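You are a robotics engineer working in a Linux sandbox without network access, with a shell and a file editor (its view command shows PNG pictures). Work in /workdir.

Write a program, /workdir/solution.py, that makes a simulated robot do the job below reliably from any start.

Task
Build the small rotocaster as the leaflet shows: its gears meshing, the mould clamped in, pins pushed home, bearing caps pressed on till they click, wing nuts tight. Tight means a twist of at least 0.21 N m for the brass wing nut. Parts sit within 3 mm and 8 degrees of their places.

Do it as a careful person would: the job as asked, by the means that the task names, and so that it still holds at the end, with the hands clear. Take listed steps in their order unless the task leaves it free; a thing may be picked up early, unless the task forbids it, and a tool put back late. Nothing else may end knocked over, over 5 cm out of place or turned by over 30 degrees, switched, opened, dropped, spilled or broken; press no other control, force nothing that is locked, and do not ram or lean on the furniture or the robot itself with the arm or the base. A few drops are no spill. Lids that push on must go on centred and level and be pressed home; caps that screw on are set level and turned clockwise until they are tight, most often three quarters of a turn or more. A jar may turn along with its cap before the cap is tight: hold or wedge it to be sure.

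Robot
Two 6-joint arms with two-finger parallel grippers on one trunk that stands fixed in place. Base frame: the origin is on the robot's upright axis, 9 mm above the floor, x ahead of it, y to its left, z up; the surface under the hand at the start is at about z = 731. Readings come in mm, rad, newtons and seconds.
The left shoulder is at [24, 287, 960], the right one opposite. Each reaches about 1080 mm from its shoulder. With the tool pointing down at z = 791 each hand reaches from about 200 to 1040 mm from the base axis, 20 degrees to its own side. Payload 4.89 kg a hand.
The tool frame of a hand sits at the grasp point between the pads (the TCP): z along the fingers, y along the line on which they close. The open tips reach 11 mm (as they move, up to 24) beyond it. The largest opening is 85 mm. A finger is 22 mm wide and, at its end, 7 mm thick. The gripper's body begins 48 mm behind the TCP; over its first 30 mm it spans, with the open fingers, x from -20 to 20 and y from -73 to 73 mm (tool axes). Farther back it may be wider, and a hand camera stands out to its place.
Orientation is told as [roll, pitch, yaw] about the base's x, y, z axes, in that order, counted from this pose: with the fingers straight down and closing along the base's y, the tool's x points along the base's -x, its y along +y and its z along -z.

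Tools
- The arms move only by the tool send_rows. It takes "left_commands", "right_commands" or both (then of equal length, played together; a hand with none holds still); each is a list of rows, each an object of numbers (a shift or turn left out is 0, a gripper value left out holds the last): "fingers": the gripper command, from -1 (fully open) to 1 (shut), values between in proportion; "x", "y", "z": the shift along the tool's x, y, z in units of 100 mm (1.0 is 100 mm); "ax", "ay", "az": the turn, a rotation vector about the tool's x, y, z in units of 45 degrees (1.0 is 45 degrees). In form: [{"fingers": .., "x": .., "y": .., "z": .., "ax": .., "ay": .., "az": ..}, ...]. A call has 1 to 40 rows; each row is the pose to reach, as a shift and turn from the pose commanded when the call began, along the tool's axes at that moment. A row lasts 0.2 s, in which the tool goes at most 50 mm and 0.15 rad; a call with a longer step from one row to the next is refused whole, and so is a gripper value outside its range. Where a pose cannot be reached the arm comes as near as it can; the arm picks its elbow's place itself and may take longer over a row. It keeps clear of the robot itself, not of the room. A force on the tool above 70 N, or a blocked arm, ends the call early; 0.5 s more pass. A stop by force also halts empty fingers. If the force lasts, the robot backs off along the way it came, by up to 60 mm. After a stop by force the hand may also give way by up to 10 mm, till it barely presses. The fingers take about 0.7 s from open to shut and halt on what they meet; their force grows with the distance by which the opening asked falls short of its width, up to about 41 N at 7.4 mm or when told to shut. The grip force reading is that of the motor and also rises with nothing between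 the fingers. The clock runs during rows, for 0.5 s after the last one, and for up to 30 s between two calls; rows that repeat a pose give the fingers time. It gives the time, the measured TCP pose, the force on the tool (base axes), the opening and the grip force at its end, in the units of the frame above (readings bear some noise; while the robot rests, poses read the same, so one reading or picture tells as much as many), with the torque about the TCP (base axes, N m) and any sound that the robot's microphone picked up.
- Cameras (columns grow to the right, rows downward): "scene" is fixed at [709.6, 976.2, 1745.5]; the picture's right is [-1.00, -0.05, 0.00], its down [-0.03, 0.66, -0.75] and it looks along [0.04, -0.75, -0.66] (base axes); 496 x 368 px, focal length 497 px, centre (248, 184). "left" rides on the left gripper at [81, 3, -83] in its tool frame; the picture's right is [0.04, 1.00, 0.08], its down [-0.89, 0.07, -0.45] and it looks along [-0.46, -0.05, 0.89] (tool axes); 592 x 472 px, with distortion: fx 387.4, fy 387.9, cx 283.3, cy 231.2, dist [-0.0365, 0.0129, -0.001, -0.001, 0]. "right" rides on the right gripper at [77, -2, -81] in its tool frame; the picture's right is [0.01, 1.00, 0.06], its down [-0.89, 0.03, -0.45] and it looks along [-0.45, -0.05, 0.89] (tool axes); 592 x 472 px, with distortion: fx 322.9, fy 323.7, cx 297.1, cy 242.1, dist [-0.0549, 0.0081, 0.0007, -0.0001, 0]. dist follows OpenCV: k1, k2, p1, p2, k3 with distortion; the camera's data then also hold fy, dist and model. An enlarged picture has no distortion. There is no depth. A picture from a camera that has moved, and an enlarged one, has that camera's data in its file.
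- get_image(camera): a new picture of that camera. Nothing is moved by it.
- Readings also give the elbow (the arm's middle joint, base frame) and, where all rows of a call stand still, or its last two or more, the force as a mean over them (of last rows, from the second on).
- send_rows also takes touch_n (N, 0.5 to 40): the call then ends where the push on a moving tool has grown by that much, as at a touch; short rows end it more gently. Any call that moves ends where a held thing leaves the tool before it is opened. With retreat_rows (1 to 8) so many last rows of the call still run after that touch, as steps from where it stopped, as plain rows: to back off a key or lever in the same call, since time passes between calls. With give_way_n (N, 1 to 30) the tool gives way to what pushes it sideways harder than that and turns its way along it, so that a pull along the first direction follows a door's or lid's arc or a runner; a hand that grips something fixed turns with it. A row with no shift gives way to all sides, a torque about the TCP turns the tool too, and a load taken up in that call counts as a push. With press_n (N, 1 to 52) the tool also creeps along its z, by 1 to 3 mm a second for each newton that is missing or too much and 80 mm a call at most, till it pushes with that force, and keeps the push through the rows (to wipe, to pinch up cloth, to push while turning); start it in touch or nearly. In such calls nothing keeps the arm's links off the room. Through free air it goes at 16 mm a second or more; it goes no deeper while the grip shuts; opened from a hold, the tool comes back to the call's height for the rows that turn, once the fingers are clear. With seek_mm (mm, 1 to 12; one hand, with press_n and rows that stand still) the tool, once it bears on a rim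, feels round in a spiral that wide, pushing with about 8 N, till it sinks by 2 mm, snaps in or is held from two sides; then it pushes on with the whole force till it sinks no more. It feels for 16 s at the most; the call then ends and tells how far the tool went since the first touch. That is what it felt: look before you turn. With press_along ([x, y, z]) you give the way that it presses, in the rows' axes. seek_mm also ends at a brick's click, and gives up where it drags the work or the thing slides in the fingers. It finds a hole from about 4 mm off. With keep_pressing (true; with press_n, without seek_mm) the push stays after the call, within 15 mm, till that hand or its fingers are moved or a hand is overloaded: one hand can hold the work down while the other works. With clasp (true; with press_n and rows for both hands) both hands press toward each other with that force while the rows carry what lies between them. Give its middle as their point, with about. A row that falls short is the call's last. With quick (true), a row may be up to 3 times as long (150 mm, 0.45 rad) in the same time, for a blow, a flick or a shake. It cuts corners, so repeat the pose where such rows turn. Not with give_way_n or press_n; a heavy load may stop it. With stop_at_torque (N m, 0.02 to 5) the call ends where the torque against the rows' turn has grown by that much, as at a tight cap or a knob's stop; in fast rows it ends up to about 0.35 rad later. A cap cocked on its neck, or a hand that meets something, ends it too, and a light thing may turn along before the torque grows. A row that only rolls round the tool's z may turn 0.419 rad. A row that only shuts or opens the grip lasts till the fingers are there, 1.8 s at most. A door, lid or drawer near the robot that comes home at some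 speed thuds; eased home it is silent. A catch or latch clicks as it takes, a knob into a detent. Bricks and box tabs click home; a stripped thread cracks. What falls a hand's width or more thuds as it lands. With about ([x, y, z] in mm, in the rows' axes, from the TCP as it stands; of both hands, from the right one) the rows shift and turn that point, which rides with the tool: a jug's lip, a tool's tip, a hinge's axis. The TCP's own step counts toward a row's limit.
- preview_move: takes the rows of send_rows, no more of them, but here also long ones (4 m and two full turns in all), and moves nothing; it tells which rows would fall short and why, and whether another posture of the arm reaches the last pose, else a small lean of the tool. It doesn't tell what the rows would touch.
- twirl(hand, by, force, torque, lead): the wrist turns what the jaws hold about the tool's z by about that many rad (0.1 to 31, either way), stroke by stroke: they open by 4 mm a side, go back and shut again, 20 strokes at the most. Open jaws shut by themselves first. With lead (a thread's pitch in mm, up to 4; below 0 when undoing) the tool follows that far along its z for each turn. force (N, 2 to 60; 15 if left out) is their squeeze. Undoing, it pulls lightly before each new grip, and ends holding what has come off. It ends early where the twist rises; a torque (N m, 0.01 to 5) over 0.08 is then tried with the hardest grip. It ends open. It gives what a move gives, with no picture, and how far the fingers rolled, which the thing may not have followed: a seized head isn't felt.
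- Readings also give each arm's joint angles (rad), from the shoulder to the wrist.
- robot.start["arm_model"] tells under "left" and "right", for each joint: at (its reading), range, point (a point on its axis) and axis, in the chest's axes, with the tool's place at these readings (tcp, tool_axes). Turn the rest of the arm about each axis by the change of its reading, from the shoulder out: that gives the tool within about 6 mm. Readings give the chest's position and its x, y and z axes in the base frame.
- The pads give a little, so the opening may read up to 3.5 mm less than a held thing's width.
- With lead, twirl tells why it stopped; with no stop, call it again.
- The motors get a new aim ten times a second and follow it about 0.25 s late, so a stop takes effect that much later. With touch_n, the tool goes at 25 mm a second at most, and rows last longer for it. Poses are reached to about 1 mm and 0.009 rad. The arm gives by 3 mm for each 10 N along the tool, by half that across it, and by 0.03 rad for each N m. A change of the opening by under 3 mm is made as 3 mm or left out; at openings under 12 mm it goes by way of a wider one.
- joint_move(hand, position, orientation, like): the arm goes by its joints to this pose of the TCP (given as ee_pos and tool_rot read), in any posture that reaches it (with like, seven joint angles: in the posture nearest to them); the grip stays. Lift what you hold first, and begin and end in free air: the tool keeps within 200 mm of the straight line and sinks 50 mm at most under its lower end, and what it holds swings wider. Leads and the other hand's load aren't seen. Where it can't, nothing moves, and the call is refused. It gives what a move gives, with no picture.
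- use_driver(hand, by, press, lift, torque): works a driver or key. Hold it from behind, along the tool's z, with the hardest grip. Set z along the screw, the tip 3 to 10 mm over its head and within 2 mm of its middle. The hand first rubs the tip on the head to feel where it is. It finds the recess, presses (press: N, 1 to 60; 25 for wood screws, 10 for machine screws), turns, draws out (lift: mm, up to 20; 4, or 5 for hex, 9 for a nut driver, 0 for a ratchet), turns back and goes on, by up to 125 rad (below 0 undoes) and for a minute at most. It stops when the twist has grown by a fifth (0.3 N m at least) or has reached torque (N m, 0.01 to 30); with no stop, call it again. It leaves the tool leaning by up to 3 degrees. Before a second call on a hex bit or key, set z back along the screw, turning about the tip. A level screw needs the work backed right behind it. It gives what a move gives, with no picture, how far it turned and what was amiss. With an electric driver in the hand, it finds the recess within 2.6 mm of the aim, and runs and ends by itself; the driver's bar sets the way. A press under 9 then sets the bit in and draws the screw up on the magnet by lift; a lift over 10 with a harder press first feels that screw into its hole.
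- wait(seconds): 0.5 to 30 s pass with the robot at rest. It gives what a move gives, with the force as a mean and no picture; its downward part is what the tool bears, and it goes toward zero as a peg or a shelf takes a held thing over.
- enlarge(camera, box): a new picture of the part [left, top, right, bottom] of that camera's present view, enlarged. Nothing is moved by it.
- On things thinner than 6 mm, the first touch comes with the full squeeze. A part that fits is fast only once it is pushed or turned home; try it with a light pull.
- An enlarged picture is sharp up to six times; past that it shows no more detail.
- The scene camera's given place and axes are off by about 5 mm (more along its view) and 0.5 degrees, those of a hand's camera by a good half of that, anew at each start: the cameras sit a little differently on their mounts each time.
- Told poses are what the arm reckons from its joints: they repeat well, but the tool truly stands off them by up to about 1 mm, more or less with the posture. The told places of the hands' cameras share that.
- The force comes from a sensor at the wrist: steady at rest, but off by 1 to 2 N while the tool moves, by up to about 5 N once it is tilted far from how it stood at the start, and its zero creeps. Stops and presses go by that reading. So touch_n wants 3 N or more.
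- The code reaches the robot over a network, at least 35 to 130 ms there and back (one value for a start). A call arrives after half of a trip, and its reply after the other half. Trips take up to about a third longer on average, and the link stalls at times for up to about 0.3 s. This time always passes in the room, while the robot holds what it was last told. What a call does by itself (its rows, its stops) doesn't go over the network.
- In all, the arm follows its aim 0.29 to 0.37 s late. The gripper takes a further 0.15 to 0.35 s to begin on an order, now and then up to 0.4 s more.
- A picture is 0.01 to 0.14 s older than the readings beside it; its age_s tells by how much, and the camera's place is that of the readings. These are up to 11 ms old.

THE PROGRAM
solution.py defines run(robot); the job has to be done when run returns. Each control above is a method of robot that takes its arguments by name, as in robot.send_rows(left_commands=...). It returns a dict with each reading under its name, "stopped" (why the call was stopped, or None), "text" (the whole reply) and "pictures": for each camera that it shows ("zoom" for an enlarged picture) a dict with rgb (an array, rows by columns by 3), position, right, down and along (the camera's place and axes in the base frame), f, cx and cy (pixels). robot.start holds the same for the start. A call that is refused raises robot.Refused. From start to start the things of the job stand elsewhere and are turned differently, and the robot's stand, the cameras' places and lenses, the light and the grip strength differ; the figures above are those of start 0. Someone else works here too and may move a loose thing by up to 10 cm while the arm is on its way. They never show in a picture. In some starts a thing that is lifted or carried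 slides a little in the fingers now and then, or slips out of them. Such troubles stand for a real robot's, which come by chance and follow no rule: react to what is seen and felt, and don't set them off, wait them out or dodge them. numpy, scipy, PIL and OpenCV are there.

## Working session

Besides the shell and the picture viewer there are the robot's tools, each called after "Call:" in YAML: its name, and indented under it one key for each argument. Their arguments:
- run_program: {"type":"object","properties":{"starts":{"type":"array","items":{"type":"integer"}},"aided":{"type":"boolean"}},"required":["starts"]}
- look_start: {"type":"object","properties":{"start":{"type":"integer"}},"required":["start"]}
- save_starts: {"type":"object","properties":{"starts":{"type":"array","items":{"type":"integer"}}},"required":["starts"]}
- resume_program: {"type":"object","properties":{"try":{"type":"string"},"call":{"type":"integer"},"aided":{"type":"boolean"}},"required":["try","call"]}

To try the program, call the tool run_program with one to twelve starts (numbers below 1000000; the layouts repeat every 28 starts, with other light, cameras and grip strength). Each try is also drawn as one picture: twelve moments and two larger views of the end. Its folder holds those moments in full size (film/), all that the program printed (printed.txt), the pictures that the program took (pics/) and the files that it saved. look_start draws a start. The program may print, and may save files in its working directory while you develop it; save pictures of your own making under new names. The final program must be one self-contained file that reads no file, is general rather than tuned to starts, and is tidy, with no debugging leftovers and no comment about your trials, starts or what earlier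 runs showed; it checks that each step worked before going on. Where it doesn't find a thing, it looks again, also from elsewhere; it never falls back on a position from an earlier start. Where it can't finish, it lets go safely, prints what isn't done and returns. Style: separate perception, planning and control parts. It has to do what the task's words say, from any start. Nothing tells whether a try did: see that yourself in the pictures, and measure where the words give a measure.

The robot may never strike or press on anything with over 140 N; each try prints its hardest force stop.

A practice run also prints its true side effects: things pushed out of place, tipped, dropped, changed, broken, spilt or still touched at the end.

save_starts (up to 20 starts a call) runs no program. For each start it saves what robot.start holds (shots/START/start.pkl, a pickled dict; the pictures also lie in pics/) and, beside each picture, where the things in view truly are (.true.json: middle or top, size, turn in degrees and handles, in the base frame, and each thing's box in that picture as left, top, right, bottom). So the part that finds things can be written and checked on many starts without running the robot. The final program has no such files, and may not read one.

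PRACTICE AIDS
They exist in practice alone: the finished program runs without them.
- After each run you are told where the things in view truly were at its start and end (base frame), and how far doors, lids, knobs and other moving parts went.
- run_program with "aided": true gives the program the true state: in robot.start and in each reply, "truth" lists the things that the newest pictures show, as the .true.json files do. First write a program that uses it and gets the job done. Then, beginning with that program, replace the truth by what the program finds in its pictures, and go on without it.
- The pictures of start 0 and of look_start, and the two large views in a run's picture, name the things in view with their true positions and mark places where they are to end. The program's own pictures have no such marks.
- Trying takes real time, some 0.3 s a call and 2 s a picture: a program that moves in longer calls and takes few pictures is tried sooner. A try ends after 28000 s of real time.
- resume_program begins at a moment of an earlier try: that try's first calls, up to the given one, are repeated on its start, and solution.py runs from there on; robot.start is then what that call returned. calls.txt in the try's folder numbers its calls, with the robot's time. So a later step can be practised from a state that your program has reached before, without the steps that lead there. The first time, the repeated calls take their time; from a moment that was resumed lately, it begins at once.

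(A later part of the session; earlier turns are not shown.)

View /workdir/tmp/m0.png

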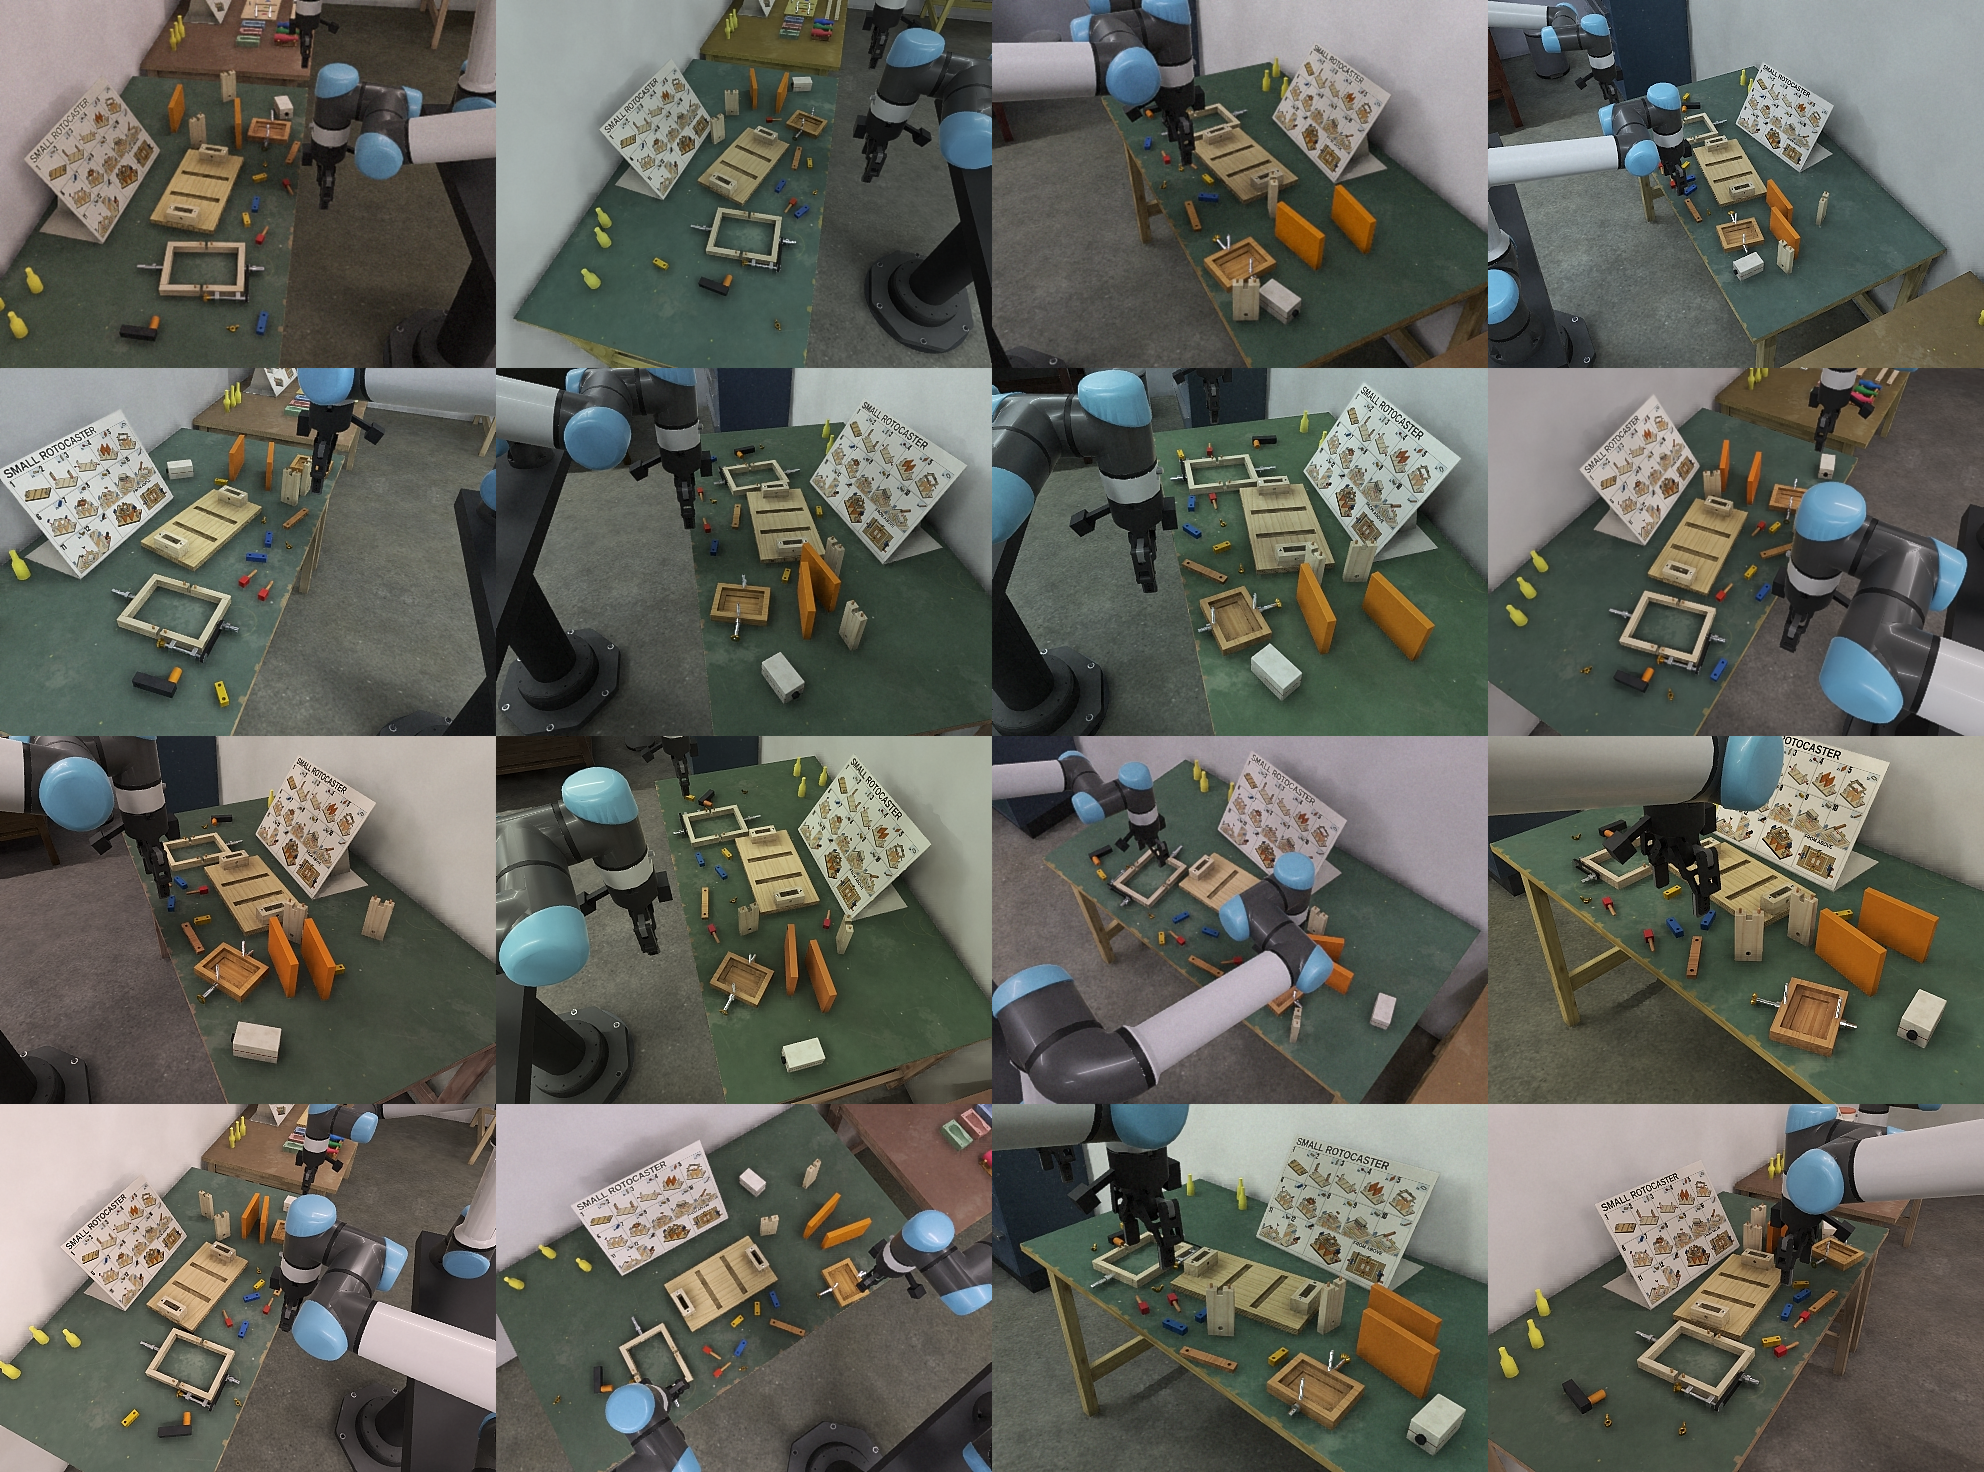

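```bash
cd /workdir && mkdir -p dev && cat > dev/mini.py <<'EOF'
import numpy as np, cv2, pickle, os, time, sys
from scipy.spatial.transform import Rotation as Rot
R0=np.diag([-1.,1,-1])
def rpy(r): return Rot.from_euler('xyz',r).as_matrix()@R0
def down(yaw=0,pitch=0,roll=0): return rpy(np.radians([roll,pitch,yaw]))
class Arm:
    def __init__(s,robot,h):
        s.r=robot;s.h=h;s.last=robot.start;s.sync()
    def sync(s):
        s.p=np.array(s.last[s.h+'_ee_pos'],float);s.R=rpy(s.last[s.h+'_tool_rot'])
    def move(s,p=None,R=None,f=None,step=45,hold=0,**kw):
        p=s.p if p is None else np.array(p,float);R=s.R if R is None else R
        d=s.R.T@(p-s.p);w=Rot.from_matrix(s.R.T@R).as_rotvec()
        n=int(max(1,np.ceil(np.linalg.norm(d)/step),np.ceil(np.linalg.norm(w)/0.14)))
        rows=[]
        for t in list(np.arange(1,n+1)/n)+[1]*hold:
            row=dict(zip(['x','y','z','ax','ay','az'],map(float,np.r_[d*t/100,w*t/(np.pi/4)])))
            if f is not None: row['fingers']=f
            rows.append(row)
        s.last=s.r.send_rows(**{s.h+'_commands':rows},**kw)
        s.p,s.R=p,R
        if s.last['stopped'] or kw: 
            print('stop',s.last['stopped']);s.sync()
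        return s.last
def save(name,pic):
    pickle.dump(pic,open(name+'.pkl','wb'))
    cv2.imwrite(name+'.png',np.asarray(pic['rgb'])[...,::-1])
EOF
cat dev/mini.py > solution.py; cat >> solution.py <<'EOF'
def run(robot):
    print(os.getcwd(), os.listdir('.'), os.path.exists('/workdir/dev/mini.py'), os.cpu_count(), [a for a in dir(robot) if not a.startswith('_')])
    print(robot.start.get('truth'))
    L=Arm(robot,'left')
    t=time.time()
    r=L.move([860,-100,1080],down(0,-30))
    print(time.time()-t,r['text'],list(r.keys()),list(r['pictures']))
    t=time.time()
    r=robot.get_image(camera='left');save('leaf',r['pictures']['left'])
    print(time.time()-t,r['text'],list(r.keys()))
    for i in range(3):
        for j in range(3):
            t=time.time()
            r=robot.enlarge(camera='left',box=[50+i*160,50+j*120,50+i*160+180,50+j*120+140]);save(f'leaf{i}{j}',r['pictures']['zoom'])
            print(time.time()-t,r['text'],{k:(v if k!='rgb' else v.shape) for k,v in r['pictures']['zoom'].items()})
EOF
```

```text
(no output)
```

Call:
run_program:
  starts: [0]
  aided: true

```text
start 0: the program ran to its end; ended at 4 s after 11 calls; force stops 0; side effects: none; picture: runs/004_start0/film.png
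truly, at the start (base frame, mm): caster base middle [904.0, -141.0, 758.0], turned -102.0 degrees; caster upright middle [856.0, -664.0, 793.0], turned -59.0 degrees; locking pin middle [710.0, 40.0, 740.0], turned -112.0 degrees; loading rest middle [806.0, -427.0, 784.0], turned 5.0 degrees; caster upright middle [935.0, -368.0, 793.0], turned 138.0 degrees; locking pin middle [637.0, -156.0, 740.0], turned -70.0 degrees; loading rest middle [1027.0, -512.0, 784.0], turned -4.0 degrees; outer frame middle [867.0, 176.0, 748.0], turned 1.0 degrees; inner frame middle [700.0, -432.0, 766.0], turned -9.0 degrees; trial mould middle [648.0, -578.0, 754.0], turned 105.0 degrees; clamp bar middle [619.0, -332.0, 737.0], turned 163.0 degrees; caster crank middle [985.0, 341.0, 742.0], turned -7.0 degrees; long bearing cap middle [706.0, 318.0, 739.0], turned -10.0 degrees; long bearing cap middle [734.0, -79.0, 739.0], turned -6.0 degrees; short bearing cap middle [758.0, -15.0, 739.0], turned 102.0 degrees; short bearing cap middle [726.0, -198.0, 739.0], turned -154.0 degrees
truly, at the end (base frame, mm): caster base middle [904.0, -141.0, 758.0], turned -102.0 degrees; caster upright middle [856.0, -664.0, 793.0], turned -59.0 degrees; locking pin middle [710.0, 40.0, 740.0], turned -112.0 degrees; loading rest middle [806.0, -427.0, 784.0], turned 5.0 degrees; caster upright middle [935.0, -368.0, 793.0], turned 138.0 degrees; locking pin middle [637.0, -156.0, 740.0], turned -70.0 degrees; loading rest middle [1027.0, -512.0, 784.0], turned -4.0 degrees; outer frame middle [867.0, 176.0, 748.0], turned 1.0 degrees; inner frame middle [700.0, -432.0, 766.0], turned -9.0 degrees; trial mould middle [648.0, -578.0, 754.0], turned 105.0 degrees; clamp bar middle [619.0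, -332.0, 737.0], turned 163.0 degrees; caster crank middle [985.0, 341.0, 742.0], turned -7.0 degrees; long bearing cap middle [706.0, 318.0, 739.0], turned -10.0 degrees; long bearing cap middle [734.0, -79.0, 739.0], turned -6.0 degrees; short bearing cap middle [758.0, -15.0, 739.0], turned 102.0 degrees; short bearing cap middle [726.0, -198.0, 739.0], turned -154.0 degrees
s own {'position': array([ 749. ,  -97.3, 1111.6]), 'right': array([ 0.0016,  0.9961, -0.0888]), 'down': array([0.5452, 0.0737, 0.835 ]), 'along': array([ 0.8382, -0.0497, -0.543 ]), 'f': 1255.5, 'cx': 764.7, 'cy': 208.5, 'age_s': 0.017, 'rgb': (476, 592, 3)}
0.34481239318847656 3.22 times; it has an f, cx and cy of its own {'position': array([ 749.1,  -97.2, 1111.5]), 'right': array([ 0.0017,  0.9961, -0.0889]), 'down': array([0.5452, 0.0737, 0.835 ]), 'along': array([ 0.8382, -0.0498, -0.543 ]), 'f': 1246.6, 'cx': 763.7, 'cy': -182.4, 'age_s': 0.018, 'rgb': (476, 592, 3)}
0.3501248359680176 3.26 times; it has an f, cx and cy of its own {'position': array([ 749.1,  -97.2, 1111.3]), 'right': array([ 0.0017,  0.9961, -0.0889]), 'down': array([0.5453, 0.0737, 0.8349]), 'along': array([ 0.8382, -0.0499, -0.5431]), 'f': 1263.3, 'cx': 240.3, 'cy': 602.8, 'age_s': 0.018, 'rgb': (476, 592, 3)}
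0.3767690658569336 3.28 times; it has an f, cx and cy of its own {'position': array([ 749.1,  -97.1, 1111.4]), 'right': array([ 0.0017,  0.9961, -0.089 ]), 'down': array([0.5452, 0.0738, 0.835 ]), 'along': array([ 0.8382, -0.0499, -0.543 ]), 'f': 1268.9, 'cx': 240.5, 'cy': 208.9, 'age_s': 0.018, 'rgb': (476, 592, 3)}
0.3334681987762451 3.25 times; it has an f, cx and cy of its own {'position': array([ 749.1,  -97.1, 1111.4]), 'right': array([ 0.0017,  0.9961, -0.089 ]), 'down': array([0.5452, 0.0738, 0.835 ]), 'along': array([ 0.8382, -0.05  , -0.5429]), 'f': 1258.5, 'cx': 240.2, 'cy': -184.4, 'age_s': 0.042, 'rgb': (476, 592, 3)}
0.3438141345977783 3.19 times; it has an f, cx and cy of its own {'position': array([ 749.1,  -97.1, 1111.4]), 'right': array([ 0.0017,  0.9961, -0.0891]), 'down': array([0.5452, 0.0738, 0.835 ]), 'along': array([ 0.8383, -0.05  , -0.5429]), 'f': 1236.6, 'cx': -277.8, 'cy': 598.2, 'age_s': 0.042, 'rgb': (476, 592, 3)}
0.3442821502685547 3.20 times; it has an f, cx and cy of its own {'position': array([ 749.1,  -97.1, 1111.4]), 'right': array([ 0.0017,  0.9961, -0.0891]), 'down': array([0.5452, 0.0738, 0.835 ]), 'along': array([ 0.8383, -0.05  , -0.5429]), 'f': 1240.7, 'cx': -278.3, 'cy': 208.5, 'age_s': 0.042, 'rgb': (476, 592, 3)}
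0.3287794589996338 3.18 times; it has an f, cx and cy of its own {'position': array([ 749.1,  -97.1, 1111.4]), 'right': array([ 0.0017,  0.9961, -0.0891]), 'down': array([0.5452, 0.0738, 0.835 ]), 'along': array([ 0.8382, -0.0499, -0.543 ]), 'f': 1231.4, 'cx': -276.8, 'cy': -179.1, 'age_s': 0.042, 'rgb': (476, 592, 3)}
```

```bash
cd /workdir && ls -R runs/004_start0 | head -80; head -c 6000 runs/004_start0/printed.txt | cut -c1-900; cat runs/004_start0/calls.txt
```

```text
runs/004_start0:
calls.txt
film
film.png
leaf.pkl
leaf.png
leaf00.pkl
leaf00.png
leaf01.pkl
leaf01.png
leaf02.pkl
leaf02.png
leaf10.pkl
leaf10.png
leaf11.pkl
leaf11.png
leaf12.pkl
leaf12.png
leaf20.pkl
leaf20.png
leaf21.pkl
leaf21.png
leaf22.pkl
leaf22.png
pics
printed.txt
solution.py

runs/004_start0/film:
00_0s.png
01_0s.png
02_0s.png
03_0s.png
04_0s.png
05_0s.png
06_4s.png
07_4s.png
08_4s.png
09_4s.png
10_4s.png
11_4s.png

runs/004_start0/pics:
000_left.json
000_left.png
000_right.json
000_right.png
000_scene.json
000_scene.png
002_left.json
002_left.png
003_zoom.json
003_zoom.png
004_zoom.json
004_zoom.png
005_zoom.json
005_zoom.png
006_zoom.json
006_zoom.png
007_zoom.json
007_zoom.png
008_zoom.json
008_zoom.png
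009_zoom.json
009_zoom.png
010_zoom.json
010_zoom.png
011_zoom.json
011_zoom.png
/workdir/runs/004_start0 ['.link', 'solution.py', 'printed.txt', 'pics'] True 2 ['Refused', 'start']
[{'name': 'caster base', 'centre': [904.0, -141.0, 758.0], 'size': [331.0, 185.0, 53.0], 'yaw': -102.0, 'tilt': 0, 'foot_top_z': [731.0, 784.0]}, {'name': 'caster upright', 'centre': [856.0, -664.0, 793.0], 'size': [18.0, 55.0, 123.0], 'yaw': -59.0, 'tilt': 0, 'foot_top_z': [731.0, 854.0]}, {'name': 'locking pin', 'centre': [710.0, 40.0, 740.0], 'size': [18.0, 18.0, 64.0], 'yaw': -112.0, 'tilt': 90, 'foot_top_z': [731.0, 749.0]}, {'name': 'loading rest', 'centre': [806.0, -427.0, 784.0], 'size': [18.0, 152.0, 106.0], 'yaw': 5.0, 'tilt': 0, 'foot_top_z': [731.0, 837.0]}, {'name': 'caster upright', 'centre': [935.0, -368.0, 793.0], 'size': [18.0, 55.0, 123.0], 'yaw': 138.0, 'tilt': 0, 'foot_top_z': [731.0, 854.0]}, {'name': 'locking pin', 'centre': [637.0, -156.0, 740.0], 'size': [18.0, 18.0, 64.0], 'yaw': -70.0, 'tilt': 90, 'foot_top_z': [731.0, 749.0]}, {'name': 'loading rest', 'centre':
1.1156651973724365 t: 2.5
left_ee_pos: [859.1, -99.9, 1080.2]
left_tool_rot: [0.001, -0.52, 0.0]
left_wrist_force: [1.2, 1.3, 2.3]
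left_wrist_torque: [-0.2, 0.28, -0.17]
left_width: 85.3
left_grip_force: 0.1
left_joint angles: [0.496, 1.065, 0.0, 0.304, 1.833, 1.81, 0.44]
left_elbow: [383.1, 237.0, 1165.9]
right_ee_pos: [596.4, -461.2, 1012.7]
right_tool_rot: [0.0, 0.0, 0.0]
right_wrist_force: [0.4, -0.4, 0.0]
right_wrist_torque: [0.05, 0.05, 0.01]
right_width: 85.3
right_grip_force: 0.0
right_joint angles: [-0.328, 0.119, 0.0, 1.782, 1.902, 1.571, -0.328]
right_elbow: [110.0, -430.1, 1381.9]
left joints allow a turn about the tool's z of: [3.491, -2.618]
chest position: [-0.1, -0.1, 959.8]
chest axes: [[1.0, -0.0001, 0.0001], [0.0001, 1.0, 0.0], [-0.0001, 0.0, 1.0]] ['stopped', 'text', 't', 'left_ee_pos', 'left_tool_rot', 'left_wrist_force', 'left_wrist_torque', 'left_width', 'left_grip_force', 'left_joint angles', 'left_elbow', 'right_ee_pos', 'right_tool_rot', 'right_wrist_force', 'right_wrist_torque', 'right_width', 'right_grip_force', 'right_joint angles', 'right_elbow', "left joints allow a turn about the tool's z of", 'chest position', 'chest axes', 'truth', 'pictures'] []
0.544424295425415 taken ['stopped', 'text', 'taken', 'truth', 'pictures']
0.373565673828125 3.23 times; it has an f, cx and cy of its own {'position': array([ 749.1,  -97.2, 1110.9]), 'right': array([ 0.0011,  0.9961, -0.0883]), 'down': array([0.5461, 0.0733, 0.8345]), 'along': array([ 0.8377, -0.0492, -0.5439]), 'f': 1250.8, 'cx': 764.0, 'cy': 600.6, 'age_s': 0.017, 'rgb': (476, 592, 3)}
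0.35073161125183105 3.24 times; it has an f, cx and cy of its own {'position': array([ 749. ,  -97.3, 1111.6]), 'right': array([ 0.0016,  0.9961, -0.0888]), 'down': array([0.5452, 0.0737, 0.835 ]), 'along': array([ 0.8382, -0.0497, -0.543 ]), 'f': 1255.5, 'cx': 764.7, 'cy': 208.5, 'age_s': 0.017, 'rgb': (476, 592, 3)}
0.34481239318847656 3.22 times; it has an f, cx and cy of its own {'position': array([ 749.1,  -97.2, 1111.5]), 'right': array([ 0.0017,  0.9961, -0.0889]), 'down': array([0.5452, 0.0737, 0.835 ]), 'along': array([ 0.8382, -0.0498, -0.543 ]), 'f': 1246.6, 'cx': 763.7, 'cy': -182.4, 'age_s': 0.018, 'rgb': (476, 592, 3)}
0.3501248359680176 3.26 times; it has an f, cx and cy of its own {'position': array([ 749.1,  -97.2, 1111.3]), 'right': array([ 0.0017,  0.9961, -0.0889]), 'down': array([0.5453, 0.0737, 0.8349]), 'along': array([ 0.8382, -0.0499, -0.5431]), 'f': 1263.3, 'cx': 240.3, 'cy': 602.8, 'age_s': 0.018, 'rgb': (476, 592, 3)}
0.3767690658569336 3.28 times; it has an f, cx and cy of its own {'position': array([ 749.1,  -97.1, 1111.4]), 'right': array([ 0.0017,  0.9961, -0.089 ]), 'down': array([0.5452, 0.0738, 0.835 ]), 'along': array([ 0.8382, -0.0499, -0.543 ]), 'f': 1268.9, 'cx': 240.5, 'cy': 208.9, 'age_s': 0.018, 'rgb': (476, 592, 3)}
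0.3334681987762451 3.25 times; it has an f, cx and cy of its own {'position': array([ 749.1,  -97.1, 1111.4]), 'right': array([ 0.0017,  0.9961, -0.089 ]), 'down': array([0.5452, 0.0738, 0.835 ]), 'along': array([ 0.8382, -0.05  , -0.5429]), 'f': 1258.5, 'cx': 240.2, 'cy': -184.4, 'age_s': 0.042, 'rgb': (476, 592, 3)}
0.3438141345977783 3.19 times; it has an f, cx and cy of its own {'position': array([ 749.1,  -97.1, 1111.4]), 'right': array([ 0.0017,  0.9961, -0.0891]), 'down': array([0.5452, 0.0738, 0.835 ]), 'along': array([ 0.8383, -0.05  , -0.5429]), 'f': 1236.6, 'cx': -277.8, 'cy': 598.2, 'age_s': 0.042, 'rgb': (476, 592, 3)}
0.3442821502685547 3.20 times; it has an f, cx and cy of its own {'position': arra
1 2.5 s send_rows
2 2.6 s get_image
3 2.7 s enlarge
4 2.8 s enlarge
5 2.9 s enlarge
6 3.0 s enlarge
7 3.1 s enlarge
8 3.2 s enlarge
9 3.3 s enlarge
10 3.4 s enlarge
11 3.5 s enlarge
```

View /workdir/runs/004_start0/leaf.png

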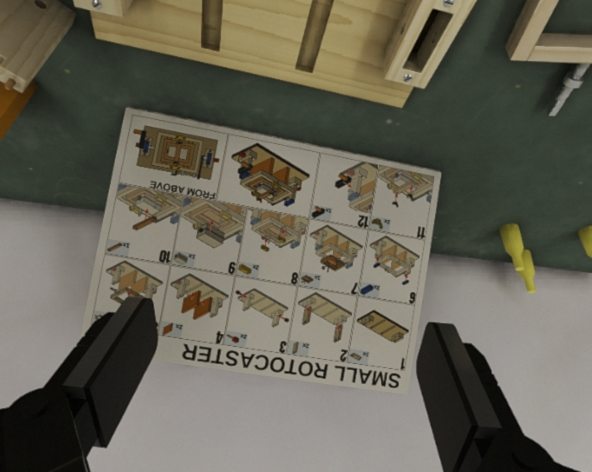

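```bash
cd /workdir && cat dev/mini.py > solution.py; cat >> solution.py <<'EOF'
def run(robot):
    L=Arm(robot,'left')
    r=L.move([860,-100,1080],down(0,-30),f=1,hold=3)
    C=[(385,335),(325,325),(262,315),(197,305),(130,290),(395,270),(335,258),(275,248),(210,235),(145,222),(403,200),(343,190),(270,175),(178,160)]
    for i,(u,v) in enumerate(C):
        r=robot.enlarge(camera='left',box=[u-49,v-40,u+49,v+40])
        im=r['pictures']['zoom']['rgb'][::-1,::-1,::-1]
        cv2.imwrite(f'panel{i+1}.png',cv2.resize(im,(888,720),interpolation=cv2.INTER_CUBIC))
EOF
```

```text
(no output)
```

Call:
run_program:
  starts: [0]

```text
start 0: the program ran to its end; ended at 5 s after 15 calls; force stops 0; side effects: none; picture: runs/005_start0/film.png
truly, at the start (base frame, mm): caster base middle [904.0, -141.0, 758.0], turned -102.0 degrees; caster upright middle [856.0, -664.0, 793.0], turned -59.0 degrees; locking pin middle [710.0, 40.0, 740.0], turned -112.0 degrees; loading rest middle [806.0, -427.0, 784.0], turned 5.0 degrees; caster upright middle [935.0, -368.0, 793.0], turned 138.0 degrees; locking pin middle [637.0, -156.0, 740.0], turned -70.0 degrees; loading rest middle [1027.0, -512.0, 784.0], turned -4.0 degrees; outer frame middle [867.0, 176.0, 748.0], turned 1.0 degrees; inner frame middle [700.0, -432.0, 766.0], turned -9.0 degrees; trial mould middle [648.0, -578.0, 754.0], turned 105.0 degrees; clamp bar middle [619.0, -332.0, 737.0], turned 163.0 degrees; caster crank middle [985.0, 341.0, 742.0], turned -7.0 degrees; long bearing cap middle [706.0, 318.0, 739.0], turned -10.0 degrees; long bearing cap middle [734.0, -79.0, 739.0], turned -6.0 degrees; short bearing cap middle [758.0, -15.0, 739.0], turned 102.0 degrees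; short bearing cap middle [726.0, -198.0, 739.0], turned -154.0 degrees
truly, at the end (base frame, mm): caster base middle [904.0, -141.0, 758.0], turned -102.0 degrees; caster upright middle [856.0, -664.0, 793.0], turned -59.0 degrees; locking pin middle [710.0, 40.0, 740.0], turned -112.0 degrees; loading rest middle [806.0, -427.0, 784.0], turned 5.0 degrees; caster upright middle [935.0, -368.0, 793.0], turned 138.0 degrees; locking pin middle [637.0, -156.0, 740.0], turned -70.0 degrees; loading rest middle [1027.0, -512.0, 784.0], turned -4.0 degrees; outer frame middle [867.0, 176.0, 748.0], turned 1.0 degrees; inner frame middle [700.0, -432.0, 766.0], turned -9.0 degrees; trial mould middle [648.0, -578.0, 754.0], turned 105.0 degrees; clamp bar middle [619.0, -332.0, 737.0], turned 163.0 degrees; caster crank middle [985.0, 341.0, 742.0], turned -7.0 degrees; long bearing cap middle [706.0, 318.0, 739.0], turned -10.0 degrees; long bearing cap middle [734.0, -79.0, 739.0], turned -6.0 degrees; short bearing cap middle [758.0, -15.0, 739.0], turned 102.0 degrees; short bearing cap middle [726.0, -198.0, 739.0], turned -154.0 degrees
```

```bash
cd /workdir && d=$(ls -d runs/*_start0 | tail -1); python3 -c "
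import cv2,numpy as np
P=[cv2.imread('$d/panel%d.png'%i) for i in range(1,15)]
P=[np.clip(p*1.5,0,255).astype('uint8') for p in P]
for k in range(3): cv2.imwrite(f'tmp/leaf{k}.png',np.vstack([np.hstack(P[4*k:4*k+2]),np.hstack(P[4*k+2:4*k+4])]))
cv2.imwrite('tmp/leaf3.png',np.hstack(P[12:]))"
```

```text
(no output)
```

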